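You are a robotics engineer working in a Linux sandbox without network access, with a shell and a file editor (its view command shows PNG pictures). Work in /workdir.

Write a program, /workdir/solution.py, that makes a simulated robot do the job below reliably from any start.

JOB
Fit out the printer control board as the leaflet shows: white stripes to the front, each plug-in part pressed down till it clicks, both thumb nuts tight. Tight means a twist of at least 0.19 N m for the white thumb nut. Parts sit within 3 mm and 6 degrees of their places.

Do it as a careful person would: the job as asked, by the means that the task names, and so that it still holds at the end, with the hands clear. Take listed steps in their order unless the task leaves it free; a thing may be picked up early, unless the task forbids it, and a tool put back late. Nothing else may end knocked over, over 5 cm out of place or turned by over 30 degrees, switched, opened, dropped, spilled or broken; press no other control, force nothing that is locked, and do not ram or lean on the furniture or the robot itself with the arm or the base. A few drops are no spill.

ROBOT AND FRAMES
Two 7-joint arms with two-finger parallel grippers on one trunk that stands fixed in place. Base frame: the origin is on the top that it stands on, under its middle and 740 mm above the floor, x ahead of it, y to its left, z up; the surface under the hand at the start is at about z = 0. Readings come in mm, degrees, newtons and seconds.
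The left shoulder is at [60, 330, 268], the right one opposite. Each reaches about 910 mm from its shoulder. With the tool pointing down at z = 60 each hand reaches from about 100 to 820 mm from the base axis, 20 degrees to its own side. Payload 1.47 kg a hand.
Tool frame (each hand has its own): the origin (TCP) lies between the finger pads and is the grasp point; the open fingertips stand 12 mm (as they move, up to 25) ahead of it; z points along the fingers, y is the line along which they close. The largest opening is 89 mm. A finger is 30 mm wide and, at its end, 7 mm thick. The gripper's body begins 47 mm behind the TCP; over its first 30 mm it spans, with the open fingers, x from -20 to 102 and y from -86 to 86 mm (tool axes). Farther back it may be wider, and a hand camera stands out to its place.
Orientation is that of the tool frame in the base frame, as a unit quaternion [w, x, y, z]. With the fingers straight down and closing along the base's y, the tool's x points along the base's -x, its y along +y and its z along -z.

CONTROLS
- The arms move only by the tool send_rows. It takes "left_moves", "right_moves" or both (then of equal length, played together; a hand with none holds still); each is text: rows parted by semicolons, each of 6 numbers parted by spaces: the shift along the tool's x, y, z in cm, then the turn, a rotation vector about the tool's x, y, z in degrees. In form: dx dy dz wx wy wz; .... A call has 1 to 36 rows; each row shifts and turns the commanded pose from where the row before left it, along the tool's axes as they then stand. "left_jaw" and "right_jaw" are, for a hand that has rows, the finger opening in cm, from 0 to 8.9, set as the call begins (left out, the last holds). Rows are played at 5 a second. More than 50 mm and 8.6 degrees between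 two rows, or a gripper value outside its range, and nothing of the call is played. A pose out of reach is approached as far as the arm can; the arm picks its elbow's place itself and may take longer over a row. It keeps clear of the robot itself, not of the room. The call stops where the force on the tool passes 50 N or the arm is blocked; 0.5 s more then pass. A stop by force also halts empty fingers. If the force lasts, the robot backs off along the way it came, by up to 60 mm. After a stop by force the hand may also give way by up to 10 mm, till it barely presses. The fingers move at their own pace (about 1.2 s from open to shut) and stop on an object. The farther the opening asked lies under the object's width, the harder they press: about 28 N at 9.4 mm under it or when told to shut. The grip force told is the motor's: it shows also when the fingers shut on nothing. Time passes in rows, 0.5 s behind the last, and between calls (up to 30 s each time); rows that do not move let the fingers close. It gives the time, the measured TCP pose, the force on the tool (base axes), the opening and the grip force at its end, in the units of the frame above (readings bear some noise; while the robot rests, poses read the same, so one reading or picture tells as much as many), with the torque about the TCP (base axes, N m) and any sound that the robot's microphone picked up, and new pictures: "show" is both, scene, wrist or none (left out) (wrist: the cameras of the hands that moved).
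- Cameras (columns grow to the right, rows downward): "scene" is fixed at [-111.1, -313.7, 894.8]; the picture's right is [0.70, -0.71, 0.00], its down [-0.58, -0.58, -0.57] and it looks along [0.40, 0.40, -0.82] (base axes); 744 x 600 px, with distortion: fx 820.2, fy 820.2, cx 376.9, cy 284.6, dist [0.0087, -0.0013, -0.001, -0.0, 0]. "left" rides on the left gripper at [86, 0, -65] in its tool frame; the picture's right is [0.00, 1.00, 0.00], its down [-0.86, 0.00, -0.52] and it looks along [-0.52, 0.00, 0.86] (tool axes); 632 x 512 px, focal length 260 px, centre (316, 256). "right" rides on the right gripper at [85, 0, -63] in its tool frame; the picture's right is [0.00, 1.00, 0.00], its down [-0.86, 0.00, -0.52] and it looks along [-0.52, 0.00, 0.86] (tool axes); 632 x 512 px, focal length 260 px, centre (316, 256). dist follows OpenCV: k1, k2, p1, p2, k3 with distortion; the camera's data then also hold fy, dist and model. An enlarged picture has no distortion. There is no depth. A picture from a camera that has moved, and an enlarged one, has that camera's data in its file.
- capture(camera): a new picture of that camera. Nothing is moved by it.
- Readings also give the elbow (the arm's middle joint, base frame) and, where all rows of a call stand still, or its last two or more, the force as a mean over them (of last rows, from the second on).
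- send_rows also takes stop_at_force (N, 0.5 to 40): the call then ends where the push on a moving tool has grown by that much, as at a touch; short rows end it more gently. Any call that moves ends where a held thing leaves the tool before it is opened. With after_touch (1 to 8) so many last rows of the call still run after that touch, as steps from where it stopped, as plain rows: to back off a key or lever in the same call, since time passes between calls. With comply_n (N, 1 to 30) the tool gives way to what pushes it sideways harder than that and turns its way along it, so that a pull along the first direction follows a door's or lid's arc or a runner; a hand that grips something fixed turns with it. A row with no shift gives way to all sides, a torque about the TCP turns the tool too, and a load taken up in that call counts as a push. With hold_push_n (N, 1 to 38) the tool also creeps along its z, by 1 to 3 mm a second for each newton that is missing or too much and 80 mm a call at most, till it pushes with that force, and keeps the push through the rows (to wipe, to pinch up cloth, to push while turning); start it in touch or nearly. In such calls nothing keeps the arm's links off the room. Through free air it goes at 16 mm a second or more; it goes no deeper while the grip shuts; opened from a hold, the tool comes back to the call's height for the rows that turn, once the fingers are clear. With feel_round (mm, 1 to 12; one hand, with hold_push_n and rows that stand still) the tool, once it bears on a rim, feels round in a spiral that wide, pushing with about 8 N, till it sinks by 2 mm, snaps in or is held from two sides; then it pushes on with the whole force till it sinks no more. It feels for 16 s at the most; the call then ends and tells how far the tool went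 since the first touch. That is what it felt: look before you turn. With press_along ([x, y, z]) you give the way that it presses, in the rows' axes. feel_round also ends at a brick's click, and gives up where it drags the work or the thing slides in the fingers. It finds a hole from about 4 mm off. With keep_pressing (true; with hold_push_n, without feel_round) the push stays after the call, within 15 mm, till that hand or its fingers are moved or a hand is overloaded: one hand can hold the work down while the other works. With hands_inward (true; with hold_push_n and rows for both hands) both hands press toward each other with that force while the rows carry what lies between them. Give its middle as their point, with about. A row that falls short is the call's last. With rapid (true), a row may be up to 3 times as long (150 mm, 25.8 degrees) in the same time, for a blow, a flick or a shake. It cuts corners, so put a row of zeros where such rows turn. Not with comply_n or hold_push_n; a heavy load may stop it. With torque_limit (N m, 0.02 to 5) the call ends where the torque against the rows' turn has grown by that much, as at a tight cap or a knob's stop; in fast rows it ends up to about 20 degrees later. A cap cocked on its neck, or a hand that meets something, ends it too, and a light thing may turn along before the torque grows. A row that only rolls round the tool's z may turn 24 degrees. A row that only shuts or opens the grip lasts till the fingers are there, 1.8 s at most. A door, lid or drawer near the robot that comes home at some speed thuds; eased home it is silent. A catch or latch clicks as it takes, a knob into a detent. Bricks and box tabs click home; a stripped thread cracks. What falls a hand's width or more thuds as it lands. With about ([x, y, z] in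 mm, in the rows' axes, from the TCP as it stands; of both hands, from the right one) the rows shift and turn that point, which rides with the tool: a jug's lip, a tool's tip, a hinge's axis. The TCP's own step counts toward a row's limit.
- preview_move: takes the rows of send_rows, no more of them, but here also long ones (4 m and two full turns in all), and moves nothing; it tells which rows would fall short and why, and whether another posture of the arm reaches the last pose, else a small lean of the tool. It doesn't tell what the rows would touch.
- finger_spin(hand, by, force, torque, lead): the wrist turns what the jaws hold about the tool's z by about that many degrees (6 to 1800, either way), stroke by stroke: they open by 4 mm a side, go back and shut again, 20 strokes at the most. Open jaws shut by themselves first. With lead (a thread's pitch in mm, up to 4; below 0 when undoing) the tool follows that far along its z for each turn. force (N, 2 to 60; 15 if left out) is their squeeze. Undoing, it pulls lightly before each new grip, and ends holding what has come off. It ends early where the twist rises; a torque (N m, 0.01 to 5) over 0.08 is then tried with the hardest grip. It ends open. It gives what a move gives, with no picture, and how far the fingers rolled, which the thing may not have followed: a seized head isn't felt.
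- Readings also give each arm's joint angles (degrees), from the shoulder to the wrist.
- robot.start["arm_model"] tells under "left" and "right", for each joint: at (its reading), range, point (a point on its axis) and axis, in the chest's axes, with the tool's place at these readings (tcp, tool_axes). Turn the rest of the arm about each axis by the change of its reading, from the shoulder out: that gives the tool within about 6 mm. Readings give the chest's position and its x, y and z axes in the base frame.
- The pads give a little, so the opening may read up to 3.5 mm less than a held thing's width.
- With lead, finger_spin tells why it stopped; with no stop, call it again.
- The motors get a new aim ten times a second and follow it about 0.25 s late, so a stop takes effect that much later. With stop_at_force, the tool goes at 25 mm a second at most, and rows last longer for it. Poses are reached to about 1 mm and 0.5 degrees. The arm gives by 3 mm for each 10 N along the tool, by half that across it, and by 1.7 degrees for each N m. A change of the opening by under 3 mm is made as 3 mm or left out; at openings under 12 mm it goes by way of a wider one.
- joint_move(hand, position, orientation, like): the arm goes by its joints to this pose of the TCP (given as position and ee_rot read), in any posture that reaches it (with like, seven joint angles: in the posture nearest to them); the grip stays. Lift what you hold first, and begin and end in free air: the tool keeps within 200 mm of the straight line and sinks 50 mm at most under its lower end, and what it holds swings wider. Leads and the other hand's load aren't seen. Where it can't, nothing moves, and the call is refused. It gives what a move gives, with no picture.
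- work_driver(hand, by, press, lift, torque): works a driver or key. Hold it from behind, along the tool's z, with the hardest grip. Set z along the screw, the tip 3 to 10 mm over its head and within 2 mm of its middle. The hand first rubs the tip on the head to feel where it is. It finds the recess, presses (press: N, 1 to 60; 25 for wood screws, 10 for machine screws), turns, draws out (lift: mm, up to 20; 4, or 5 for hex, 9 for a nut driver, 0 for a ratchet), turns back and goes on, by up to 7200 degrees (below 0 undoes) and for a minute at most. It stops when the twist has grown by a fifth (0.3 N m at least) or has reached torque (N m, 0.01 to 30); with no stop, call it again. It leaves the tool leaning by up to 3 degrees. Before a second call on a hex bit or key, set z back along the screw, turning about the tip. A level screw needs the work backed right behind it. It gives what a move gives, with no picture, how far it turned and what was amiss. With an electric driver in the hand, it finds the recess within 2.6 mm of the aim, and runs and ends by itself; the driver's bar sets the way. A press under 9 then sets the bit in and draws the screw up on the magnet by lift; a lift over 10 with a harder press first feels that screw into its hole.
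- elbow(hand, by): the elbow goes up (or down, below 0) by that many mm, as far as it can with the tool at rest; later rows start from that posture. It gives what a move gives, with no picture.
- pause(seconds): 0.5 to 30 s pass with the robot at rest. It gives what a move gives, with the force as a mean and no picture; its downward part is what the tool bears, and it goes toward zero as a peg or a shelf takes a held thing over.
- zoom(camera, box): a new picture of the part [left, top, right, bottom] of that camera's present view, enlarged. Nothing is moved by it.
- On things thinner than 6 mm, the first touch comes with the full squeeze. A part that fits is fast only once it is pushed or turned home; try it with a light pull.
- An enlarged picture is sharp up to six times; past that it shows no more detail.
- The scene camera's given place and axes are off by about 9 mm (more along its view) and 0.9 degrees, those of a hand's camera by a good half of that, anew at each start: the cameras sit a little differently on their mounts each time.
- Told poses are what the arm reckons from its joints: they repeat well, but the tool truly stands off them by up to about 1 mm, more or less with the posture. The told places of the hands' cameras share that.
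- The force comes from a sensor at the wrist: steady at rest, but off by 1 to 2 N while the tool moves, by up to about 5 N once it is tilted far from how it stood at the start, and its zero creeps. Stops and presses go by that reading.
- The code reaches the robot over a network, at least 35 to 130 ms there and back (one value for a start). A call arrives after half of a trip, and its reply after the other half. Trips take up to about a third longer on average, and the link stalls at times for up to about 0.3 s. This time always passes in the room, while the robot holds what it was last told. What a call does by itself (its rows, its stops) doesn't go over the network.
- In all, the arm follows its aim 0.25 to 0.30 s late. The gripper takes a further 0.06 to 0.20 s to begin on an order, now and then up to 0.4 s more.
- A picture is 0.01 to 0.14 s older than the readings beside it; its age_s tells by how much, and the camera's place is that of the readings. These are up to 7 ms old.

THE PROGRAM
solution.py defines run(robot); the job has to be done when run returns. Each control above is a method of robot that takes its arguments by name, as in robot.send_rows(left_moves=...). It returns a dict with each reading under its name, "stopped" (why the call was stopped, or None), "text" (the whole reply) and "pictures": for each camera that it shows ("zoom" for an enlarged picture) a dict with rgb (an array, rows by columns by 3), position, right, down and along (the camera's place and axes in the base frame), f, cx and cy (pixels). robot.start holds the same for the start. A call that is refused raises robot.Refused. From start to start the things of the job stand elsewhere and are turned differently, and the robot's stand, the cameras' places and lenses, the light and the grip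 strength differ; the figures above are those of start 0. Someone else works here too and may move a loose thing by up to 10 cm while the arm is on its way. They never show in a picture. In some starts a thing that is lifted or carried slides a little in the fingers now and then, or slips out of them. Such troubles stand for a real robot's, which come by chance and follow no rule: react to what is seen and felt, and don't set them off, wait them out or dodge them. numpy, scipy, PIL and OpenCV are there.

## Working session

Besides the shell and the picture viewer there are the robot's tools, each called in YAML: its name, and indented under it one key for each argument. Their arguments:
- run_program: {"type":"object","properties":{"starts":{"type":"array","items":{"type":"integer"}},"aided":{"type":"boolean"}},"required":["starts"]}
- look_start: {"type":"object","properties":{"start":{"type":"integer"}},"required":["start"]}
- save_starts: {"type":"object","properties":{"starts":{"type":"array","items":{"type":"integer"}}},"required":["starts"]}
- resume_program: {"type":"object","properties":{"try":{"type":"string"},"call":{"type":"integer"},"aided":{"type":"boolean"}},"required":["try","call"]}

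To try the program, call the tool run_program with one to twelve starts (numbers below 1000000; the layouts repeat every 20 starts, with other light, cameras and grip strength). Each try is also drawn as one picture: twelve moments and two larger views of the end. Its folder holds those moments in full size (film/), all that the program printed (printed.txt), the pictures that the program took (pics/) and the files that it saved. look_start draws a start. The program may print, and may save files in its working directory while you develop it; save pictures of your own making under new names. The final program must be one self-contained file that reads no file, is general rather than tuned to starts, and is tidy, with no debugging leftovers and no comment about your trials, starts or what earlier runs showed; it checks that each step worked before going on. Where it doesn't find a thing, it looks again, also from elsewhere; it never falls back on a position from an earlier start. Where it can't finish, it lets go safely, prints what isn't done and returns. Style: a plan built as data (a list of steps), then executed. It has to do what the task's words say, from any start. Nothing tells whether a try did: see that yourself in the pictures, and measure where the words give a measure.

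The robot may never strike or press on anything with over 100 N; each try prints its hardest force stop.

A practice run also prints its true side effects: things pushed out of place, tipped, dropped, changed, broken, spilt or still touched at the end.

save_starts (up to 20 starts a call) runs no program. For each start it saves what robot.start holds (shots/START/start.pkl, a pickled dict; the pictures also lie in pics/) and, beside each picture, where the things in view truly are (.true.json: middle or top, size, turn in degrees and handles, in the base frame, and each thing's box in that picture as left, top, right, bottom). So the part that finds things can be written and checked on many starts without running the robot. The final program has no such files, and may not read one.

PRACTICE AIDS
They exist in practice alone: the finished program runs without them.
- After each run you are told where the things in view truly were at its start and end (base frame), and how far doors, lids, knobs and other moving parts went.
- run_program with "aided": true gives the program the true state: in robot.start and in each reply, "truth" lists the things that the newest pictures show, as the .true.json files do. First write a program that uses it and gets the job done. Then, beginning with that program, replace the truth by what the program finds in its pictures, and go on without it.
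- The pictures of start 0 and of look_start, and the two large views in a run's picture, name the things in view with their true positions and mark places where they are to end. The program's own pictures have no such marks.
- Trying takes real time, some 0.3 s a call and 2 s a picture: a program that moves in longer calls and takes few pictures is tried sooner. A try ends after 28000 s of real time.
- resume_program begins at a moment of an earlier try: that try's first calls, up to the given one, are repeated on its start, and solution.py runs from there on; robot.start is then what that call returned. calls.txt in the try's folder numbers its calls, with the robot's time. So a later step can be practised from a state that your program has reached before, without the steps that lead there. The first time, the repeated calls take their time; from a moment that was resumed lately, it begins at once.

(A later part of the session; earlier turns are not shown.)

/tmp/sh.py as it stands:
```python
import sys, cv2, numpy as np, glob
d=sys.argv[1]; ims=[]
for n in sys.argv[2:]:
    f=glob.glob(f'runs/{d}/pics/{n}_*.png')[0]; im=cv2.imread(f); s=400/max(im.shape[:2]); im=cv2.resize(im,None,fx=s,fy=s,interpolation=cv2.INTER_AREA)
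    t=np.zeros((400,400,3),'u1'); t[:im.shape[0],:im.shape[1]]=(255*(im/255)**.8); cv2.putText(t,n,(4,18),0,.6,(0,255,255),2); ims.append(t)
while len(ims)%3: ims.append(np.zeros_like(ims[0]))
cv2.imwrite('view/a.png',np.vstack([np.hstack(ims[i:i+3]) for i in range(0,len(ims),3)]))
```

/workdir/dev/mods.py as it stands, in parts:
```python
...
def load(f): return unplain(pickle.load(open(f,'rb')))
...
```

```bash
cd /workdir && cat dev/src/50_arms.py
```

```text
# ---------------------------------------------------------------- arms

MARGIN = 12  # added to the arms' radii, since the robot keeps this much farther from itself than from the room
EASY_POSTURES = (-160, -60, -70, 60, -150, -40, -170), (160, 40, 70, 170, 150, 110, 170)  # each joint from, to
COLUMN_RADII = np.array((76, 72, 65, 58, 56, 56, 56)) + MARGIN
MAST = np.array([(0, 0, 20, 45), (0, 0, 65, 40), (42, 0, 112, 31), (0, 0, 112, 31), (-40, 0, 112, 31),
                 (-75, 0, 112, 42)] + [(27 - 0.24 * z, 0, z, 28) for z in range(150, 1000, 30)], float)

# For the balls round an arm: the joint that each starts from, how far it lies along each joint's axis, and its radius.
UPPER_ARM = np.array([(1, 0, 10, 0, 0, 0, 0, 0, 56), (1, 0, 68, 0, 0, 0, 0, 0, 55), (1, 0, 68, 60, 0, 0, 0, 0, 55),
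                      (1, 0, 64, 115, 0, 0, 0, 0, 55), (1, 0, 5, 120, 0, 0, 0, 0, 56), (1, 0, 0, 200, 0, 0, 0, 0, 52),
                      (2, 0, 0, -25, 15, 0, 0, 0, 52), (3, 0, 0, 0, 15, 0, 0, 0, 54), (3, 0, 0, 0, -62, 0, 0, 0, 55)])
FOREARM = np.array([(4, 0, 0, 0, 0, 0, 0, 0, 52), (4, 0, 0, 0, 0, 0, -45, 0, 46), (4, 0, 0, 0, 0, -65, -35, 0, 46),
                    (4, 0, 0, 0, 0, -130, -10, 0, 46), (4, 0, 0, 0, 0, -200, 0, 0, 50),
                    (4, 0, 0, 0, -5, -260, 0, 0, 52), (4, 0, 0, 0, -58, -270, 0, 0, 56)])


class Arm:
    """One arm: its geometry, its newest readings and what it holds."""

    def __init__(self, name, start):
        self.name = name
        model, chest = start["arm_model"][name], square_frame(start["chest axes"], start["chest position"])
        self.zero, self.limits = np.array(model["at"]), np.array(model["range"])
        self.limits[1, 0] = max(self.limits[1, 0], -85)  # the upper arm is not to lie back flat
        self.points, self.axes = carry(chest, model["point"]), unit(model["axis"]) @ chest[:3, :3].T
        self.tool = chest @ square_frame(model["tool_axes"], model["tcp"])
        self.side = np.sign(self.points[0, 1])
        self.column = np.c_[np.linspace(self.points[0] * (1, 1, 0), self.points[0], len(COLUMN_RADII)), COLUMN_RADII]
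        self.read(start)
        self.aim = self.pose
        picture = start["pictures"][name]
        camera = square_frame([picture[axis] for axis in ("right", "down", "along")], picture["position"])
        self.mount, self.gains = inverse(self.pose) @ camera, np.ones(3)
        self.wide = View(picture, self.pose, self.mount)
        self.load, self.shunned = None, []

    def read(self, reply):
        w, *xyz = reply[self.name + "_ee_rot"]
        self.pose = frame(Rotation.from_quat([*xyz, w]).as_matrix(), reply[self.name + "_position"])
        self.joints = np.array(reply[self.name + "_joint angles"])
        self.force = np.array(reply[self.name + "_wrist_force"])
        self.opening = max(reply[self.name + "_width"], 0.0)

    def gaze(self):
        """The point of the table that the camera looks at."""
        camera = self.pose @ self.mount
        return camera[:3, 3] - camera[:3, 2] * camera[2, 3] / camera[2, 2]

    def frames(self, postures):
        """For each posture, the tool's pose, and a point on each joint's axis with its direction."""
        angles, moves = np.radians(postures - self.zero), np.tile(np.eye(4), (len(postures), 1, 1))
        points, axes = [], []
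        for point, axis, angle in zip(self.points, self.axes, angles.T[..., None, None]):
            points.append(moves[:, :3, :3] @ point + moves[:, :3, 3])
            axes.append(moves[:, :3, :3] @ axis)
            spin = np.zeros((4, 4))
            spin[:3, :3], spin[:3, 3] = np.cross(np.eye(3), axis), np.cross(point, axis)
            moves = moves @ (np.eye(4) + np.sin(angle) * spin + (1 - np.cos(angle)) * (spin @ spin))
        return moves @ self.tool, np.stack(points, 1), np.stack(axes, 1)

    def solve(self, targets, postures, rounds, easing_rounds=0):
        """Postures that reach the targets, and how freely the tool can move there (0: not reached)."""
        for count in range(rounds):
            tools, points, axes = self.frames(postures)
            turns = Rotation.from_matrix(targets[:, :3, :3] @ tools[:, :3, :3].transpose(0, 2, 1)).as_rotvec()
            error = np.c_[(targets - tools)[:, :3, 3] / 300, turns][..., None]
            effect = np.concatenate([np.cross(axes, tools[:, None, :3, 3] - points) / 300, axes], 2)
            square = effect.transpose(0, 2, 1) @ effect
            ease = -np.radians(postures)[..., None] * np.c_[[0, 0, 0.12, 0, 0.04, 0, 0.04]] * (count < easing_rounds)
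            step = ease + effect @ np.linalg.solve(square + 1e-3 * np.eye(6), error - effect.transpose(0, 2, 1) @ ease)
            step = step[..., 0] / np.maximum(1, 2 * np.abs(step).max(1))
            postures = np.clip(postures + np.degrees(step), self.limits[:, 0] + 5, self.limits[:, 1] - 5)
        freedom = np.sqrt(np.abs(np.linalg.eigvalsh(square)[:, 0]))
        return postures, freedom * (np.linalg.norm(error[..., 0], axis=1) < 3e-3)

    def balls(self, postures, opening=None):
        """For each posture, balls that cover the upper arm, the forearm, the hand, and the fingers with their load."""
        opening = self.opening if opening is None else opening
        tools, points, axes = self.frames(postures)
        links = [np.dstack([points[:, link[:, 0]] - self.side * link[:, 1:8] @ axes,
                            np.tile(link[:, 8] + MARGIN, (len(tools), 1))]) for link in (UPPER_ARM, FOREARM)]
        ends = [(0, side * (opening / 2 + 4), tip_reach(opening) - 14, 20) for side in (-1, 1)]
        if self.load:
            shape = self.load.kind.shape
            count = int(shape.radius // 20) + 1
            along = shape.middle + np.outer(np.arange(1 - count, count) * 17, X)
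            ends += [(*centre, min(shape.radius, 26)) for centre in carry(self.load.pose, along)]
        return *links, placed_balls(tools, hand_balls(opening)), placed_balls(tools, np.array(ends))

    def body(self, posture=None):
        posture = self.joints if posture is None else posture
        return np.concatenate([self.column] + [balls[0] for balls in self.balls(posture[None])])


Approach = namedtuple("Approach", "cost arm posture poses choice")


class Rig:
    """Plans and makes the moves of both arms, and takes their pictures."""

    def __init__(self, robot):
        self.robot, self.arms = robot, [Arm(name, robot.start) for name in HANDS]
        columns = np.concatenate([arm.column for arm in self.arms])
        self.stand, self.room = np.r_[MAST, columns], Room(np.r_[MAST + (0, 0, 0, 8), columns - (0, 0, 0, 9)])
        self.random = np.random.default_rng(0)
        self.clicks, self.clock = 0, robot.start["clock"]

    def other(self, arm):
        return self.arms[arm is self.arms[0]]

    def call(self, control, **arguments):
        reply = getattr(self.robot, control)(**arguments)
        for arm in self.arms:
            arm.read(reply)
        self.clock = reply["clock"]
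        self.clicks += len(re.findall(r"heard:.*(?:snap|click)", reply["text"]))
        for arm in self.arms:
            if arm.load and arm.opening < 2.5:
                kind, arm.load, arm.aim = arm.load.kind, None, arm.pose
                self.room.last_seen[kind] = arm.pose[:3, 3] * (1, 1, 0)
                raise Trouble(f"the {kind.name} slipped out of the fingers")
        return reply

    # Planning

    def clearance(self, arm, postures, opening=None, other_body=None, close_work=False):
        """For each posture, the arm's distance from all else. Close work leaves the hand's end to finer checks."""
        upper, fore, hand, ends = arm.balls(postures, opening)
        other_body = self.other(arm).body() if other_body is None else other_body
        tool = hand if close_work else np.concatenate([hand, ends], 1)
        moving = np.concatenate([fore, tool], 1)
        hand_gap = self.room.clearance(tool).min(1) + (12 if close_work else 0)
        return np.minimum.reduce([
            hand_gap, self.room.clearance(fore).min(1), gap_between(moving, np.r_[MAST, other_body]),
            gap_between(upper[:, 2:], np.r_[MAST, other_body]), gap_between(tool, arm.column),
            gap_between(tool, upper), gap_between(hand[:, :-2], fore[:, 3:]) + 5])

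    def approaches(self, arm, strokes, penalties=0.0, opening=None, other_body=None, seeds=14):
        """For each stroke (a list of poses) that the arm can follow, its best posture at the first; best first."""
        strokes = np.array(strokes)
        targets = np.repeat(strokes, seeds, axis=0)
        first = self.random.uniform(*EASY_POSTURES, (len(targets), 7))
        first[1::2, :6] = arm.joints[:6] / 2 + arm.zero[:6] / 2
        first[::seeds] = arm.joints
        first, freedom = arm.solve(targets[:, 0], first, 36, 24 if seeds > 1 else 0)
        rows = np.flatnonzero(freedom > 0.04)
        if not len(rows):
            return []
        first = postures = first[rows]
        choices, worst = rows // seeds, np.zeros(len(rows))
        for index in range(strokes.shape[1]):
            postures, freedom = arm.solve(targets[rows, index], postures, 5)
            gap = self.clearance(arm, postures, opening, other_body, close_work=index > 0)
            slack = np.minimum(postures - arm.limits[:, 0], arm.limits[:, 1] - postures).min(1)
            elbow, (_, _, upper_roll, bend, fore_roll, wrist, _) = arm.frames(postures)[1][:, 3, 2], postures.T
            strain = np.maximum([(25 - slack) / 8, (0.2 - freedom) * 20, (480 - elbow) / 60, (35 - gap) / 10,
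                                 (bend - 162) / 3, (abs(upper_roll) - 60) / 20, (abs(fore_roll) - 120) / 20,
                                 (15 - wrist) / 15], 0).sum(0)
            worst = np.maximum(worst, np.where((freedom > 0.04) & (gap > 10) & (slack > 8), strain, np.inf))
        way = np.linalg.norm((first - arm.joints) / (120, 120, 120, 120, 90, 90, 220), axis=1) * (2 if arm.load else 1)
        costs = worst + way + np.broadcast_to(penalties, len(strokes))[choices]
        for posture in arm.shunned:
            costs += 3 * (np.abs(first - posture)[:, :6].max(1) < 20)
            costs += 3 * (np.abs(targets[rows, 0] - arm.frames(posture[None])[0]) < (0.2, 0.2, 0.2, 25)).all((1, 2))
        best = {}
        for row in np.argsort(costs):
            choice = choices[row]
            if np.isfinite(costs[row]):
                best.setdefault(choice, Approach(costs[row], arm, first[row], strokes[choice], choice))
        return list(best.values())

    def best_approach(self, arms, strokes, penalties=0.0, opening=None, seeds=14):
        """The best approach of any of these arms, given that the other will make way; or None."""
        ranked = [approach for arm in arms for approach in self.approaches(
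            arm, strokes, penalties, opening, self.other(arm).column, seeds)]
        return min(ranked, key=lambda approach: approach.cost, default=None)

    def route(self, arm, goal, straight):
        """Postures to pass on the way to the goal: the shortest free way through a web of random ones."""
        ends = np.array([arm.joints, goal])
        margin = min(20, self.clearance(arm, ends).min() - 2)

        def passable(a, b):
            return self.clearance(arm, np.linspace(a, b, int(np.abs(a - b).max() / 2.5) + 2)).min() > margin

        if straight and passable(*ends):
            return [goal]
        tools = arm.frames(ends)[0]
        lifts = np.array([[shift(0, 0, height) @ tools, tools @ shift(0, 0, -height)] for height in (240, 140, 60)])
        raised = arm.solve(lifts.reshape(-1, 4, 4), np.tile(ends, (6, 1)), 15)[0]
        for spread, least_gap in ((15, 20), (20, 12), (35, 12), (55, 9)):
            margin, shares = min(margin, least_gap), self.random.random((150, 1))
            nodes = shares * raised[0] + (1 - shares) * raised[1]
            nodes[::3] = raised[self.random.integers(len(raised), size=50)]
            nodes = np.r_[raised, nodes + self.random.normal(0, spread, (150, 7))]
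            nodes = np.clip(nodes, arm.limits[:, 0] + 10, arm.limits[:, 1] - 10)
            nodes = np.r_[ends, nodes[self.clearance(arm, nodes) > margin][:70]]
            lengths, checked = np.linalg.norm(nodes[:, None] - nodes, axis=2) + 20, set()
            lengths[0, 1] = np.inf
            for _ in range(250):
                before, path = dijkstra(lengths, indices=0, return_predecessors=True)[1], [1]
                while path[0] > 0:
                    path.insert(0, before[path[0]])
                if path[0] < 0:
                    break
                unchecked = [leg for leg in zip(path, path[1:]) if leg not in checked]
                if not unchecked:
                    return list(nodes[path[1:]])
                a, b = unchecked[0]
                checked.add((a, b))
                if not passable(nodes[a], nodes[b]):
                    lengths[a, b] = lengths[b, a] = np.inf
        log("  route", dump("route", arm.name, ends, self.other(arm).joints, arm.opening, arm.load), self.clearance(arm, ends))
        raise NoWay(f"the {arm.name} arm finds no free way")

    # Moving

    def swing(self, arm, posture, pose):
        """One move by the joints. False if the robot refuses it."""
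        *xyz, w = Rotation.from_matrix(pose[:3, :3]).as_quat().tolist()
        try:
            reply = self.call("joint_move", hand=arm.name, position=pose[:3, 3].tolist(), orientation=[w, *xyz],
                              like=posture.tolist())
        except self.robot.Refused:
            return False
        arm.aim = pose
        if reply["stopped"] or apart(arm.pose, pose)[0] > 8:
            arm.aim = arm.pose
            raise Trouble(f"the {arm.name} arm was held up: {reply['stopped']}")
        if np.abs(arm.joints - posture).max() > 10: log("POSTURE", arm.joints, posture)
        return True

    def travel(self, approach):
        """Takes the arm to the approach's first pose. A posture that it fails to reach stays shunned."""
        arm = approach.arm
        arm.shunned.append(approach.posture)
        for straight, stride in ((True, 70), (True, 14), (False, 14)):
            path = [arm.joints]
            for posture in self.route(arm, approach.posture, straight):
                path += list(np.linspace(path[-1], posture, int(np.abs(posture - path[-1]).max() // stride) + 2)[1:])
            poses = [*arm.frames(np.array(path))[0][1:-1], approach.poses[0]]
            if all(self.swing(arm, posture, pose) for posture, pose in zip(path[1:], poses)):
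                arm.shunned.pop()
                return
        raise NoWay(f"the {arm.name} arm's moves were refused")

    def go_to_any(self, arm, poses, penalties=0.0):
        """Takes the tool to the handiest of these poses; False if it can reach none."""
        for approach in self.approaches(arm, [[pose] for pose in poses], penalties)[:2]:
            try:
                self.travel(approach)
                return True
            except NoWay:
                continue
        return False

    def step_aside(self, arm, body=None):
        """Parks the arm high up on its own side, away from a place that the other's body is about to take."""
        def crowding(posture):
            gaps = gap_between(arm.body(posture)[len(arm.column) + 1:, None], body)
            return max(100 - gaps[4:].min(), 0) / 20 + max(30 - gaps.min(), 0) / 3

        if body is not None and not crowding(arm.joints):
            return
        places = [(330, 450), (180, 540), (420, 330), (250, 130), (30, 600)]
        strokes = [[shift(x, arm.side * y, 400) @ turn(Z, yaw) @ DOWN] for x, y in places for yaw in range(0, 360, 60)]
        ranked = self.approaches(arm, strokes, np.repeat(np.arange(len(places)), 6) / 2)
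        if body is not None:
            ranked.sort(key=lambda approach: approach.cost + crowding(approach.posture))
        if ranked and apart(arm.pose, ranked[0].poses[0])[0] > 20:
            self.travel(ranked[0])

    def get_to(self, approach, opening=None):
        """Has the other arm make way, sets the fingers, and goes to the approach's first pose."""
        arm = approach.arm
        self.step_aside(self.other(arm), arm.body(approach.posture))
        if opening is not None:
            self.set_jaws(arm, opening)
        self.travel(approach)

    def play(self, arm, poses, opening=None, **options):
        """Plays one row for each pose."""
        rows = [difference(a, b) / (10, 10, 10, 1, 1, 1) for a, b in zip([arm.aim, *poses], poses)]
        options[arm.name + "_moves"] = "; ".join(" ".join(f"{value:.4f}" for value in row) for row in rows)
        if opening is not None:
            options[arm.name + "_jaw"] = round(float(np.clip(opening, 0, WIDEST)) / 10, 2)
        reply = self.call("send_rows", **options)
        astray = apart(poses[-1], arm.pose)[0] > 1.8 + 0.5 * np.linalg.norm(arm.force)
        arm.aim = arm.pose if reply["stopped"] or astray or "hold_push_n" in options else poses[-1]
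        if reply["stopped"] and not {"stop_at_force", "feel_round"} & options.keys():
            raise Trouble(f"the {arm.name} arm was held up: {reply['stopped']}")
        return reply

    def glide(self, arm, *waypoints, pace=25, **options):
        """Moves the tool straight through the waypoints, by at most pace mm in each row."""
        poses = [arm.aim]
        for waypoint in waypoints:
            length, angle = apart(poses[-1], waypoint)
            poses += between(poses[-1], waypoint, int(max(length / pace, angle / 6)) + 1)
        for first in range(1, len(poses), 36):
            reply = self.play(arm, poses[first:first + 36], **options)
            if reply["stopped"]:
                break
        return reply

    def back_off(self, arm):
        """Draws the tool back if the hand is close to anything, with its fingers eased if they hold nothing."""
        if self.clearance(arm, arm.joints[None])[0] < 15:
            arm.aim = arm.pose
            if not arm.load:
                self.set_jaws(arm, arm.opening + 4)
            self.glide(arm, arm.pose @ shift(0, 0, -50), pace=8)

    def set_jaws(self, arm, opening):
        self.play(arm, [arm.aim], opening)
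        return arm.opening

    # Looking

    def look(self, arm):
        return View(self.robot.capture(camera=arm.name)["pictures"][arm.name], arm.pose, arm.mount, arm.gains)

    def zoom(self, arm, points, light=1.0):
        """An enlarged picture of these points, or None if the camera does not have their middle in view."""
        in_camera = carry(inverse(arm.pose @ arm.mount), points)
        pixels, size = arm.wide.pixels(in_camera), arm.wide.size
        if in_camera[:, 2].min() < 20 or not arm.wide.shows(pixels.mean(0), 8):
            return None
        span = size * np.clip((np.ptp(pixels, axis=0) / size).max(), 1 / 6, 1)
        corner = np.clip((pixels.min(0) + pixels.max(0) - span) / 2, 0, size - span)
        picture = self.robot.zoom(camera=arm.name, box=np.r_[corner, corner + span].round().astype(int).tolist())
        return View(picture["pictures"]["zoom"], arm.pose, arm.mount, arm.gains / light)


def viewpoints(arm, target, distance, slant=10, bearings=range(0, 360, 45)):
    """Tool poses from which the camera looks at the target, at a slant from above toward each bearing."""
    poses = []
    for bearing in bearings:
        along = carry(turn(Z, bearing) @ turn(Y, -slant), -Z)
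        right = carry(turn(Z, bearing), Y)
        camera = frame(np.c_[right, np.cross(along, right), along], target - along * distance)
        poses.append(camera @ inverse(arm.mount))
    return poses
```

```bash
cd /workdir && python3 - <<'E'
import glob,json,numpy as np
for j in sorted(glob.glob('runs/068_start82/pics/*.json'),key=lambda s:int(s.split('/')[-1].split('_')[0])):
    n=int(j.split('/')[-1].split('_')[0])
    if n<140 or n>270: continue
    c=json.load(open(j)); print(j.split('/')[-1],np.round(c['position']),np.round(c['along'],2))
E
```

```text
141_left.json [100.   9. 350.] [ 0.17  0.11 -0.98]
142_zoom.json [100.   9. 350.] [ 0.17  0.11 -0.98]
147_right.json [312. 117. 317.] [-0.4  -0.24 -0.89]
148_zoom.json [311. 118. 317.] [-0.4  -0.24 -0.89]
152_right.json [280.  50. 146.] [-0.59 -0.07 -0.8 ]
153_zoom.json [280.  51. 146.] [-0.59 -0.07 -0.8 ]
159_zoom.json [242.  46. 170.] [-0.36 -0.04 -0.93]
169_right.json [522. 169. 168.] [-0.29  0.18 -0.94]
170_zoom.json [522. 169. 168.] [-0.29  0.18 -0.94]
180_left.json [396. 176. 349.] [ 0.17  0.11 -0.98]
181_zoom.json [396. 176. 349.] [ 0.17  0.11 -0.98]
182_zoom.json [396. 176. 349.] [ 0.17  0.11 -0.98]
183_zoom.json [396. 176. 349.] [ 0.17  0.11 -0.98]
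184_zoom.json [396. 176. 349.] [ 0.17  0.11 -0.98]
187_left.json [360. 216. 349.] [ 0.17  0.11 -0.98]
188_zoom.json [360. 216. 349.] [ 0.17  0.11 -0.98]
195_left.json [628. 243. 386.] [-0.47 -0.01 -0.88]
196_zoom.json [628. 244. 386.] [-0.47 -0.01 -0.88]
199_left.json [503. 104. 316.] [-0.23  0.4  -0.88]
200_zoom.json [503. 104. 316.] [-0.24  0.4  -0.88]
206_left.json [430. 413. 316.] [ 0.01 -0.47 -0.88]
207_zoom.json [430. 413. 316.] [ 0.01 -0.47 -0.88]
210_left.json [215. 376. 359.] [ 0.5  -0.28 -0.82]
211_zoom.json [215. 376. 359.] [ 0.5  -0.28 -0.82]
229_right.json [343. 208. 349.] [ 0.18 -0.1  -0.98]
230_zoom.json [344. 208. 349.] [ 0.18 -0.1  -0.98]
235_right.json [490. 200. 169.] [-0.32 -0.11 -0.94]
236_zoom.json [490. 200. 169.] [-0.32 -0.11 -0.94]
241_zoom.json [491. 200. 168.] [-0.32 -0.11 -0.94]
248_zoom.json [210.  26.  94.] [ 0.68  0.72 -0.13]
249_zoom.json [408. 228. 173.] [-0.65 -0.67 -0.34]
255_zoom.json [388. 209. 138.] [-0.66 -0.68 -0.33]
256_zoom.json [186.   1. 121.] [ 0.68  0.72 -0.13]
266_zoom.json [328.  75. 132.] [-0.   -0.52 -0.86]
```

```bash
cd /workdir && python3 /tmp/sh.py 068_start82 072 065 169 180 187 195 206 210 229 235 266 152
```

```text
(no output)
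```

View /workdir/view/a.png

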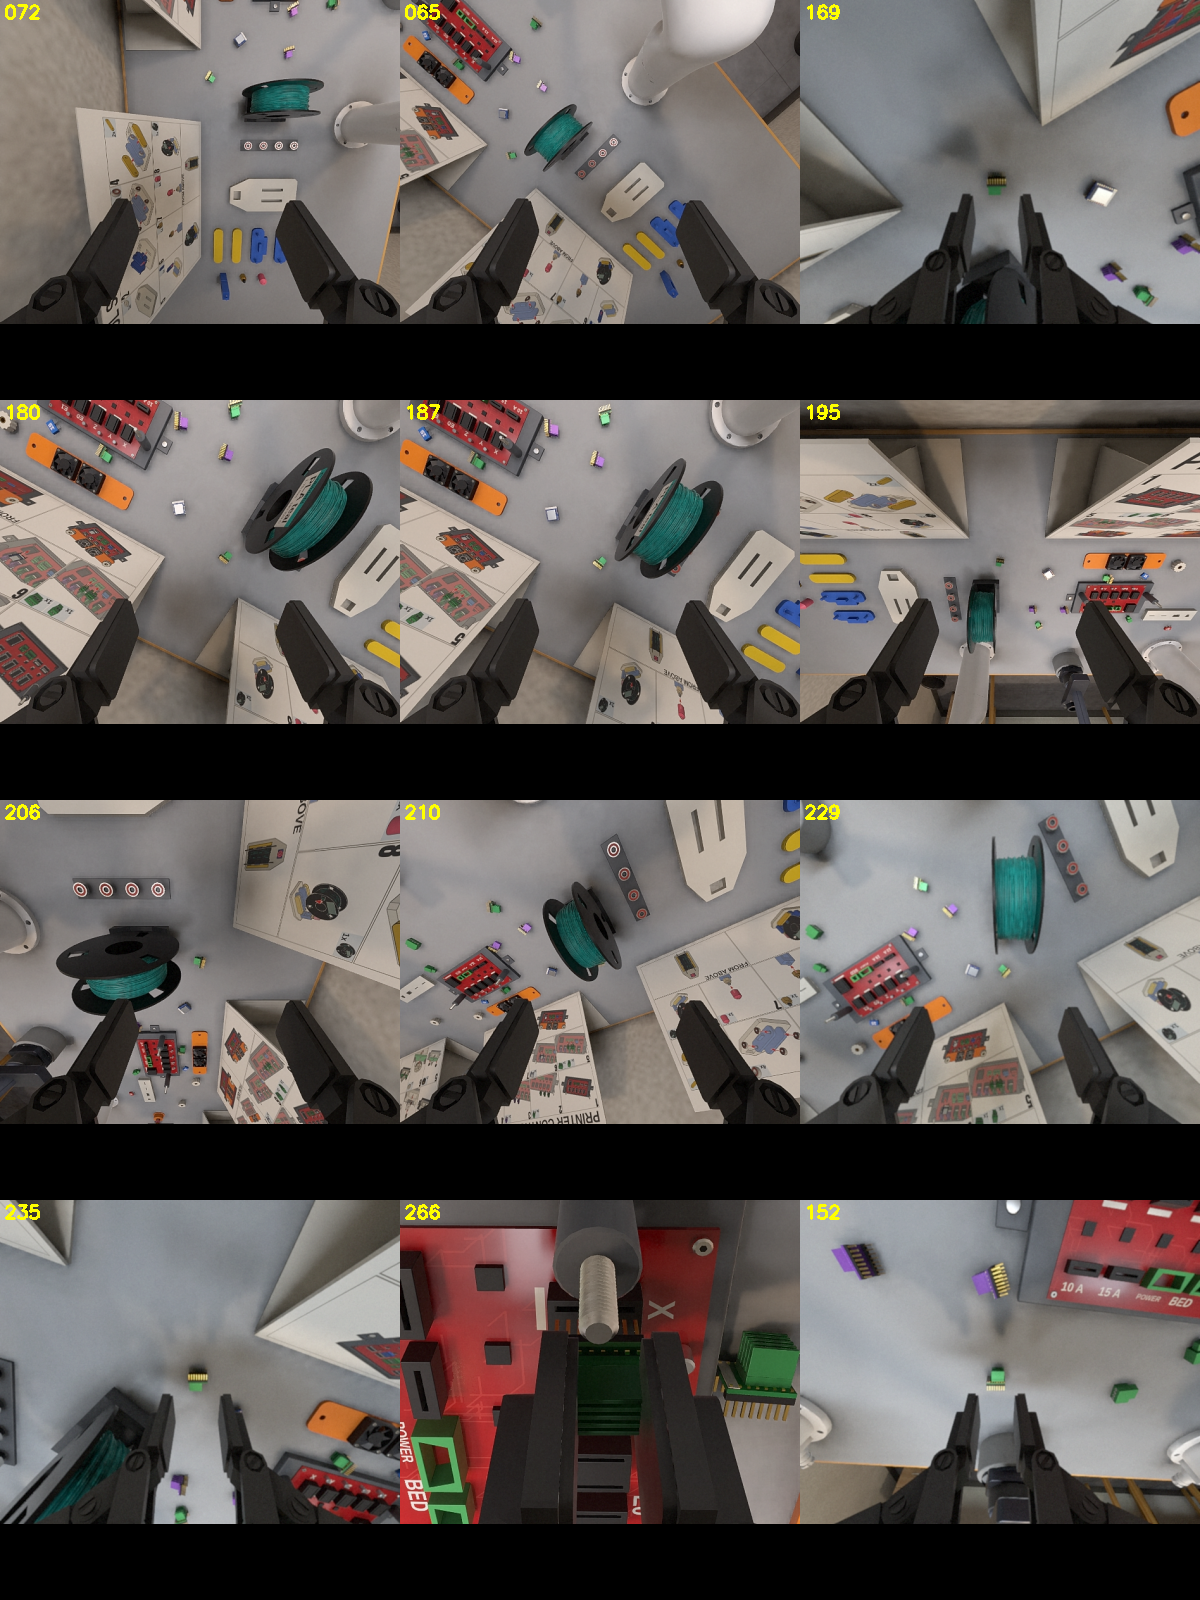

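```bash
cd /workdir && python3 - <<'E'
import glob,json,numpy as np
pics=[j for j in sorted(glob.glob('runs/068_start82/pics/*.json'),key=lambda s:int(s.split('/')[-1].split('_')[0])) if not j.split('/')[-1].startswith('000')]
calls=[l.split() for l in open('runs/068_start82/calls.txt')]
it=iter(pics)
for c in calls:
    n=int(c[0])
    s=''
    if c[3] in('capture','zoom'):
        j=next(it); d=json.load(open(j)); s=j.split('/')[-1]+' '+str(np.round(d['position']))+str(np.round(d['along'],2))
    if 118<=n<=186: print(' '.join(c),s)
E
cat dev/src/75_hands.py
```

```text
118 147.9 s joint_move 
119 149.7 s joint_move 
120 149.7 s capture 141_left.json [100.   9. 350.][ 0.17  0.11 -0.98]
121 149.9 s zoom 142_zoom.json [100.   9. 350.][ 0.17  0.11 -0.98]
122 155.2 s joint_move 
123 156.0 s send_rows 
124 158.2 s joint_move 
125 158.3 s capture 147_right.json [312. 117. 317.][-0.4  -0.24 -0.89]
126 158.4 s zoom 148_zoom.json [311. 118. 317.][-0.4  -0.24 -0.89]
127 171.0 s send_rows 
128 172.3 s joint_move 
129 172.3 s capture 152_right.json [280.  50. 146.][-0.59 -0.07 -0.8 ]
130 172.5 s zoom 153_zoom.json [280.  51. 146.][-0.59 -0.07 -0.8 ]
131 178.7 s send_rows 
132 180.6 s send_rows 
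133 182.0 s send_rows 
134 183.6 s send_rows 
135 183.7 s zoom 159_zoom.json [242.  46. 170.][-0.36 -0.04 -0.93]
136 187.1 s joint_move 
137 188.5 s send_rows 
138 191.4 s send_rows 
139 192.6 s send_rows 
140 194.4 s send_rows 
141 195.6 s send_rows 
142 196.9 s joint_move 
143 198.7 s joint_move 
144 198.7 s capture 169_right.json [522. 169. 168.][-0.29  0.18 -0.94]
145 198.9 s zoom 170_zoom.json [522. 169. 168.][-0.29  0.18 -0.94]
146 202.8 s pause 
147 204.3 s joint_move 
148 205.6 s joint_move 
149 208.5 s joint_move 
150 210.2 s send_rows 
151 211.9 s joint_move 
152 213.6 s joint_move 
153 213.8 s capture 180_left.json [396. 176. 349.][ 0.17  0.11 -0.98]
154 214.1 s zoom 181_zoom.json [396. 176. 349.][ 0.17  0.11 -0.98]
155 214.4 s zoom 182_zoom.json [396. 176. 349.][ 0.17  0.11 -0.98]
156 214.7 s zoom 183_zoom.json [396. 176. 349.][ 0.17  0.11 -0.98]
157 215.9 s zoom 184_zoom.json [396. 176. 349.][ 0.17  0.11 -0.98]
158 218.3 s send_rows 
159 219.3 s joint_move 
160 219.3 s capture 187_left.json [360. 216. 349.][ 0.17  0.11 -0.98]
161 219.5 s zoom 188_zoom.json [360. 216. 349.][ 0.17  0.11 -0.98]
162 222.4 s send_rows 
163 224.4 s joint_move 
164 226.2 s joint_move 
165 228.0 s joint_move 
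166 229.2 s joint_move 
167 229.3 s capture 195_left.json [628. 243. 386.][-0.47 -0.01 -0.88]
168 229.4 s zoom 196_zoom.json [628. 244. 386.][-0.47 -0.01 -0.88]
169 233.0 s send_rows 
170 234.9 s joint_move 
171 234.9 s capture 199_left.json [503. 104. 316.][-0.23  0.4  -0.88]
172 235.1 s zoom 200_zoom.json [503. 104. 316.][-0.24  0.4  -0.88]
173 238.5 s send_rows 
174 240.4 s joint_move 
175 243.3 s joint_move 
176 245.2 s joint_move 
177 245.3 s capture 206_left.json [430. 413. 316.][ 0.01 -0.47 -0.88]
178 245.5 s zoom 207_zoom.json [430. 413. 316.][ 0.01 -0.47 -0.88]
179 248.8 s send_rows 
180 250.7 s joint_move 
181 250.8 s capture 210_left.json [215. 376. 359.][ 0.5  -0.28 -0.82]
182 250.9 s zoom 211_zoom.json [215. 376. 359.][ 0.5  -0.28 -0.82]
183 268.8 s send_rows 
184 270.8 s joint_move 
185 273.9 s send_rows 
186 275.8 s send_rows 


# ---------------------------------------------------------------- picking up, passing on and putting down

HOVER = 60
DRAG_FORCE = 8  # N
# Where the hands may meet: from and to which x, y, z, yaw, tilt and roll. Opposed hands need more room.
LOW_MEETINGS = (180, -140, 80, -50, -25, -20), (400, 140, 135, 50, 10, 20)
HIGH_MEETINGS = (180, -190, 120, -70, -35, -50), (460, 190, 280, 70, 35, 50)
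Pick = namedtuple("Pick", "approach grip gap")


class Hands:
    """Picks things up, passes them from hand to hand and puts them down."""

    def __init__(self, rig, lookout):
        self.rig, self.lookout, self.room = rig, lookout, rig.room
        self.misses = 0

    def plan_pick(self, thing, grips, arms, from_here=False):
        """The best of the grips for which there is room, or None. After misses it also tries others."""
        options, grips = [], grips_from_above(thing, grips)
        for rank, grip in enumerate(grips):
            tool = thing.pose @ grip.tool
            if from_here and apart(arms[0].pose, tool)[1] > 35:
                continue
            for gap in (6, 3):
                if finger_room(self.room, tool, grip.width, gap, [thing]) > (1 if from_here else 1.5):
                    cost = angle_between(tool[:3, 2], -Z) / 20 + 40 / grip.contact + 6 / gap + rank / len(grips) / 2
                    options.append((cost + min(self.misses, 2) * self.rig.random.random(), tool, grip, gap))
                    break
        options.sort(key=lambda option: option[0])
        plan = None
        for first in range(0, len(options), 12):
            costs, tools, fitting, gaps = zip(*options[first:first + 12])
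            if plan and (from_here or plan.approach.cost < costs[0] + 5):
                break
            strokes = [[tool @ shift(0, 0, -HOVER), tool] for tool in tools]
            opening = max(grip.width for grip in fitting) + (10 if from_here else 16)
            best = self.rig.best_approach(arms, strokes, costs, opening, 1 if from_here else 14)
            if best and not (plan and plan.approach.cost < best.cost):
                plan = Pick(best, fitting[best.choice], gaps[best.choice])
        return plan

    def pick(self, thing, grips):
        """Takes the thing in one of these grips. False if there is no room for any."""
        rig, kind, name = self.rig, thing.kind, thing.kind.name
        plan = self.plan_pick(thing, grips, rig.arms)
        if not plan:
            return False
        arm = plan.approach.arm
        rig.get_to(plan.approach, plan.grip.width + 2 * plan.gap)
        arm.shunned.append(arm.joints)
        seen = self.lookout.scan(arm, thing.middle, 60, lambda other: other is thing or other.quality < SURE, kind)
        if thing not in seen:
            thing.quality, self.room.last_seen[kind] = 0, thing.middle
        plan = thing.quality and thing.kind is kind and self.plan_pick(thing, grips, [arm], from_here=True)
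        if not plan:
            raise Trouble(f"the {name} does not lie where and as it did")
        (above, tool), grip = plan.approach.poses, plan.grip
        log("pick", arm.name, difference(np.eye(4), grip.tool), np.round(grip[1:], 1), plan.gap)
        rig.glide(arm, above, tool @ shift(0, 0, -22), opening=grip.width + 2 * plan.gap)
        stopped = rig.glide(arm, tool, pace=4, stop_at_force=7)["stopped"]
        if apart(arm.pose, tool)[0] > (1.3 if stopped else 2):
            raise Trouble(f"the fingers met something on their way to the {name}")
        arm.shunned.pop()
        rig.set_jaws(arm, 0)
        log(" closed", arm.opening, arm.force, difference(tool, arm.pose))
        if abs(arm.opening - grip.width) > 2:
            rig.set_jaws(arm, grip.width + 2 * plan.gap)
            raise Trouble(f"the fingers did not get a proper hold of the {name}")
        self.room.things.remove(thing)
        arm.load = held(kind, grip, inverse(arm.pose) @ thing.pose)
        rig.glide(arm, above, pace=12)
        self.lookout.find_load(arm)
        return True

    def pick_up(self, kind, count):
        """Picks up a thing of this kind by its head or its foot. Where there is no room for that, it makes some."""
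        things, grips = self.lookout.find(kind, count), proper_grips(kind)
        thing = things[0]
        if self.misses % 4 == 3:
            self.misses += 1
            if self.shift_away(thing):
                return
        if self.pick(thing, grips):
            return
        for arm in itertools.islice(self.lookout.circle(thing.middle), 5 if self.misses % 2 else 2):
            self.lookout.scan(arm, thing.middle, 80, lambda other: True, kind)
            if thing not in self.lookout.loose(kind) or self.pick(thing, grips):
                return
        if not (self.shift_away(thing) or any(self.pick(other, grips) for other in things[1:])
                or any(map(self.shift_away, self.room.neighbours(thing)))):
            if thing.is_doubtful() or self.misses % 4 == 2:
                self.lookout.find(kind, len(things) + 1)
            raise Trouble(f"there is no room for the fingers at the {kind.name}")

    def shift_away(self, thing):
        """Drags the thing, takes it in any grip, or pushes it; after a miss, in another order. False if none works."""
        ways = [lambda: not thing.is_raised() and self.slide(thing, drags=True),
                lambda: self.pick(thing, shifting_grips(thing, self.rig.random)),
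                lambda: self.slide(thing, drags=False)]
        first = (self.misses + (thing.kind not in (BRIDGE, RED_FUSE, BLUE_FUSE))) % len(ways)
        return any(way() for way in ways[first:] + ways[:first])

    def handiness(self, hands):
        """How handy it is to have a hand (a set of balls) at each of some places: clear of all, and near the middle."""
        gaps = np.minimum(self.room.clearance(hands, floor=-100).min(-1), gap_between(hands, self.rig.stand) - 45)
        return np.minimum(gaps, 30) / 5 - np.linalg.norm(hands[..., :2].mean(-2) - (290, 0), axis=-1) / 100

    def free_shifts(self, thing):
        """The level shifts along which a thing can slide off another or to more room for the hand, best first."""
        hull = thing.corners[ConvexHull(thing.corners[:, :2]).vertices]
        rim = np.linspace(hull, np.roll(hull, 1, 0), int(thing.kind.shape.radius / 8) + 1).reshape(-1, 3)
        rim[:, 2] = thing.corners[:, 2].min() + 4.5
        ways = [(self.lookout.board.pose @ turn(Z, bearing))[:, 0] * (1, 1, 0, 0) for bearing in range(0, 360, 15)]
        shifts = np.array([np.outer(range(0, 190 if thing.is_raised() else 130, 6), way) for way in ways])

        def gaps(balls):
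            return self.room.clearance(balls + shifts[:, :, None], [thing], floor=-100).min(2)

        gains, usable = np.full(shifts.shape[:2], -99.0), grips_from_above(thing, proper_grips(thing.kind))
        if thing.is_raised():
            places = thing.middle + 0.85 * shifts[..., :3]
            gains = 3.0 * (np.apply_along_axis(self.room.ground, 2, places, thing.kind) == 0)
        for grip in [] if thing.is_raised() else usable[::len(usable) // 5 + 1]:
            fingers, hand = (placed_balls((thing.pose @ grip.tool)[None], balls(grip.width + 12))[0]
                             for balls in (finger_balls, hand_balls))
            gains = np.maximum(gains, np.minimum(gaps(fingers[::2]), 8) / 2 + self.handiness(hand + shifts[:, :, None]))
        gains -= np.linalg.norm(shifts, axis=2) / 80 + gains[0, 0]
        way = gaps(as_balls(rim))
        gains[np.minimum.accumulate(way, axis=1) < min(way[0, 0], 3) - (2.5 if thing.is_raised() else 0.5)] = 0
        return [shifts[index, gains[index].argmax(), :3]
                for index in np.argsort(-gains.max(1)) if gains[index].max() > 0.3]

    def sliding_tools(self, thing, way, drags):
        """Poses, with their costs, that set the shut fingertips on top of a thing or behind it."""
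        heights, square = thing.corners[:, 2], heading(self.lookout.board.pose[:3, 0])
        spot = np.r_[thing.middle[:2], heights.max() + 1 if drags else heights.min() + 3.7]
        backs = np.outer(np.arange(0, thing.kind.shape.radius + 50, 2), -way)
        for lean, bearing, roll in itertools.product((0, 15, 30, 42), range(0, 360, 45), range(0, 360, 90)):
            tool = turn(Z, square + bearing) @ turn(Y, lean) @ turn(Z, roll) @ DOWN
            skin = carry(tool, finger_balls(0)[:, :3])
            tip = skin[skin[:, 2] < skin[:, 2].min() + 0.1].mean(0)
            for aside in (0,) if drags else (0, -5, 5):
                place = spot - tip + np.cross(Z, way) * aside
                if not drags:
                    place += next((back for back in backs if thing.distance(skin + place + back).min() > 4), backs[-1])
                yield lean / 20 + abs(aside) / 10, shift(place) @ tool

    def plan_slide(self, thing, drags):
        """An approach in which the shut fingers slide the thing to a handier place, or None."""
        start, balls, margin = thing.pose, finger_balls(0), 1.5 if drags else 0.7

        def promise(by):
            thing.pose = shift(by) @ start
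            plan = self.plan_pick(thing, proper_grips(thing.kind), self.rig.arms)
            thing.pose = start
            return bool(plan) + min(self.misses, 2) * self.rig.random.random()

        def is_free(tool, by):
            steps = [*np.linspace(0 * by, by, int(np.linalg.norm(by) // 10) + 2), Z * 12]
            poses = (shift(step) @ tool for step in steps)
            return all(self.room.finger_clearance(placed_balls(pose[None], balls), [thing]) > margin for pose in poses)

        shifts = self.free_shifts(thing)
        for by in shifts if thing.is_raised() else sorted(shifts[:5], key=promise, reverse=True):
            options = [(cost, [shift(0, 0, 12) @ tool @ shift(0, 0, -HOVER), tool, shift(by) @ tool])
                       for cost, tool in self.sliding_tools(thing, unit(by), drags) if is_free(tool, by)]
            approach = options and self.rig.best_approach(
                self.rig.arms, [stroke for _, stroke in options], [cost for cost, _ in options], 0, 6)
            if approach:
                return approach
        return None

    def slide(self, thing, drags):
        """Drags the thing by its top, or pushes it from behind. False if there is no room for that."""
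        rig, approach, start = self.rig, self.plan_slide(thing, drags), thing.middle
        if not approach:
            return False
        arm, (_, tool, end) = approach.arm, approach.poses
        log("slide", arm.name, thing.middle, (end - tool)[:3, 3], tool[:3, 2], tool[:3, 0], drags)
        rig.get_to(approach, 0)
        rig.glide(arm, shift(0, 0, 12) @ tool, pace=12, stop_at_force=6)
        free, legs = arm.force, int(apart(tool, end)[0] // 20) + 1
        rig.glide(arm, shift(0, 0, -4 * drags) @ tool, pace=2, stop_at_force=4)
        for leg in [0 * Z] * 2 * drags + [(end - tool)[:3, 3] / legs] * legs:
            log(" on it", arm.pose[:3, 3] - tool[:3, 3], arm.force - free)
            sink = drags * (DRAG_FORCE - (arm.force - free)[2]) / 3.5
            astray = abs(arm.pose[2, 3] - tool[2, 3]) > (3.5 if drags else 1.5)
            goal = shift(leg - Z * sink) @ arm.aim
            if astray or rig.glide(arm, goal, pace=4, stop_at_force=15 if drags else 8)["stopped"]:
                break
        thing.pose, thing.shots = shift((arm.pose - tool)[:3, 3] * (1, 1, 0)) @ thing.pose, ()
        rig.glide(arm, shift(0, 0, 14) @ arm.aim, shift(0, 0, 14) @ arm.aim @ shift(0, 0, -HOVER), pace=12)
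        if not drags:
            self.room.forget(thing)
        for arm in itertools.islice(self.lookout.circle(thing.middle), 1):
            self.lookout.scan(arm, thing.middle, 150, lambda other: other is thing, thing.kind)
        if any(np.linalg.norm(other.middle - start) < 5 for other in self.lookout.loose(thing.kind)):
            raise Trouble(f"the {thing.kind.name} did not slide")
        return True

    def free_places(self, radius):
        """Places (cost, x, y) in front of the robot where a thing of this radius would lie well clear of all else."""
        places = np.array([(x, y, 12, 0) for x in range(170, 461, 25) for y in range(-300, 301, 25)], float)
        free = self.room.clearance(places, floor=-100) - radius
        costs = -self.handiness(places[:, None] + (0, 0, 80, 70)) - np.minimum(free, 45) / 8
        return sorted((cost, x, y) for cost, (x, y), gap in zip(costs, places[:, :2], free) if gap > 12)

    def put_down(self, arm):
        """Lays the load on a free spot, turned so that it can be picked up well."""
        rig, load = self.rig, arm.load
        kind, back = load.kind, -load.pose[2, :3]
        up = max(rest_ups(kind), key=lambda up: up @ back)
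        lying = aligning(up if angle_between(up, back) < 40 else back, Z) @ shift(-kind.shape.middle)
        hand = carry(lying @ inverse(load.pose), finger_balls(arm.opening)[:, :3])
        lying = shift(0, 0, 0.3 - min(carry(lying, kind.shape.corners)[:, 2].min(), hand[:, 2].min() - 1)) @ lying
        places = self.free_places(min(kind.shape.radius, 30))[:24:2]
        poses = [(cost, shift(x, y, 0) @ turn(Z, yaw) @ lying) for cost, x, y in places for yaw in range(0, 360, 45)]
        poses = [(cost, pose) for cost, pose in poses
                 if self.room.clearance(as_balls(carry(pose, kind.shape.corners)), floor=-100).min() > 12]
        strokes = [[shift(0, 0, HOVER) @ pose @ inverse(load.pose), pose @ inverse(load.pose)] for _, pose in poses]
        costs = [cost for cost, _ in poses]
        ranked = poses and rig.approaches(arm, strokes, costs, other_body=rig.other(arm).column, seeds=6)
        if not ranked:
            raise Trouble(f"there is no free spot for the {kind.name}")
        handy = (approach for approach in ranked[:10]
                 if self.plan_pick(Thing(kind, poses[approach.choice][1]), proper_grips(kind), rig.arms))
        approach = next(handy, ranked[0])
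        log("put down", arm.name, poses[approach.choice][1][:3, 3])
        rig.get_to(approach)
        rig.glide(arm, shift(0, 0, 18) @ approach.poses[1], pace=12)
        rig.glide(arm, shift(0, 0, -1.5) @ approach.poses[1], pace=2, stop_at_force=4)
        self.let_go(arm, Thing(kind, arm.pose @ load.pose, SURE - 0.1), 6)

    def let_go(self, arm, thing, gap):
        arm.load = None
        self.room.things.append(thing)
        self.rig.set_jaws(arm, arm.opening + 2 * gap)
        self.rig.glide(arm, arm.aim @ shift(0, 0, -HOVER), pace=12)

    def plan_meeting(self, giver, grips, bounds):
        """Approaches for both arms to where they meet, leaning away from each other; or None."""
        rig, taker = self.rig, self.rig.other(giver)
        hold = inverse(giver.load.pose)
        middle = giver.load.kind.shape.middle
        to_giver = -hold[:3, 2]
        toward = unit(Z - to_giver)
        up = unit(Z + to_giver) if to_giver[2] > -0.9 else hold[:3, 0]
        up = unit(up - toward * (up @ toward))
        axes = frame(np.array([np.cross(toward, up), toward, up]))
        options = rig.random.uniform(*bounds, (300, 6))
        parts = [shift(x, y, z) @ turn(Z, 90 - 90 * taker.side + yaw) @ turn(X, tilt) @ turn(Y, roll)
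                 @ axes @ shift(-middle) for x, y, z, yaw, tilt, roll in options]
        ground = options[:, :3] * (1, 1, 0) + Z * 5
        costs = (options[:, 2] / 45 - np.clip(self.lookout.board.distance(ground), 0, 70) / 20
                 - np.clip(self.room.distance_to_things(ground), 0, 40) / 40)
        offers = rig.approaches(giver, [[part @ hold, part @ hold @ shift(0, 0, -45)] for part in parts], costs,
                                other_body=taker.column, seeds=6)[:120]

        def reaches(offers, body, seeds):
            strokes = [[parts[offer.choice] @ grip.tool @ shift(0, 0, -back) for back in (45, 0)]
                       for offer in offers for grip in grips]
            costs = np.repeat([offer.cost for offer in offers], len(grips))
            return rig.approaches(taker, strokes, costs, grips[0].width + 14, body, seeds) if strokes else []

        for rough in reaches(offers, giver.column, 6)[:10]:
            offer = offers[rough.choice // len(grips)]
            body = np.concatenate([giver.column] + [balls[0] for balls in giver.balls(offer.posture[None])[:3]])
            for reach in reaches([offer], body, 30):
                if reach.cost < rough.cost + 3:
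                    return offer, reach
        return None

    def pass_on(self, giver):
        """The other hand takes the load by its head."""
        rig, taker, kind = self.rig, self.rig.other(giver), giver.load.kind
        grips = free_head_grips(giver)
        plan = self.plan_meeting(giver, grips, LOW_MEETINGS)
        if not plan or plan[1].cost > 11:
            plan = self.plan_meeting(giver, grips, HIGH_MEETINGS) or plan
        if not plan:
            raise Trouble("the hands find no place to meet")
        offer, reach = plan
        log("meet", round(offer.cost, 1), offer.poses[0][:3, 3], offer.poses[0][:3, 2], round(reach.cost, 1), reach.choice)
        rig.get_to(offer)
        rig.set_jaws(taker, grips[reach.choice].width + 14)
        rig.travel(reach)
        part = self.lookout.find_load(giver, taker)[0]
        grip = min(free_head_grips(giver), key=lambda grip: apart(reach.poses[1], part @ grip.tool)[1], default=None)
        if not grip or apart(reach.poses[1], part @ grip.tool)[1] > 25:
            raise Trouble(f"the {kind.name} lies otherwise in the fingers than it seemed")
        tool = part @ grip.tool
        rig.glide(taker, tool @ shift(0, 0, -20))
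        rig.glide(taker, tool, pace=4, stop_at_force=5)
        if apart(taker.pose, tool)[0] > 2.5:
            raise Trouble(f"the fingers met something on their way to the {kind.name}")
        rig.set_jaws(taker, 0)
        log(" closed", taker.opening, round(grip.width, 1), taker.force, giver.force, difference(tool, taker.pose))
        if abs(taker.opening - grip.width) > 2:
            rig.set_jaws(taker, grip.width + 14)
            raise Trouble(f"the fingers did not get a proper hold of the {kind.name}")
        taker.load, giver.load = held(kind, grip, inverse(taker.pose) @ part), None
        rig.set_jaws(giver, giver.opening + 14)
        rig.glide(giver, giver.aim @ shift(0, 0, -45), pace=12)
        self.lookout.find_load(taker, giver)
```

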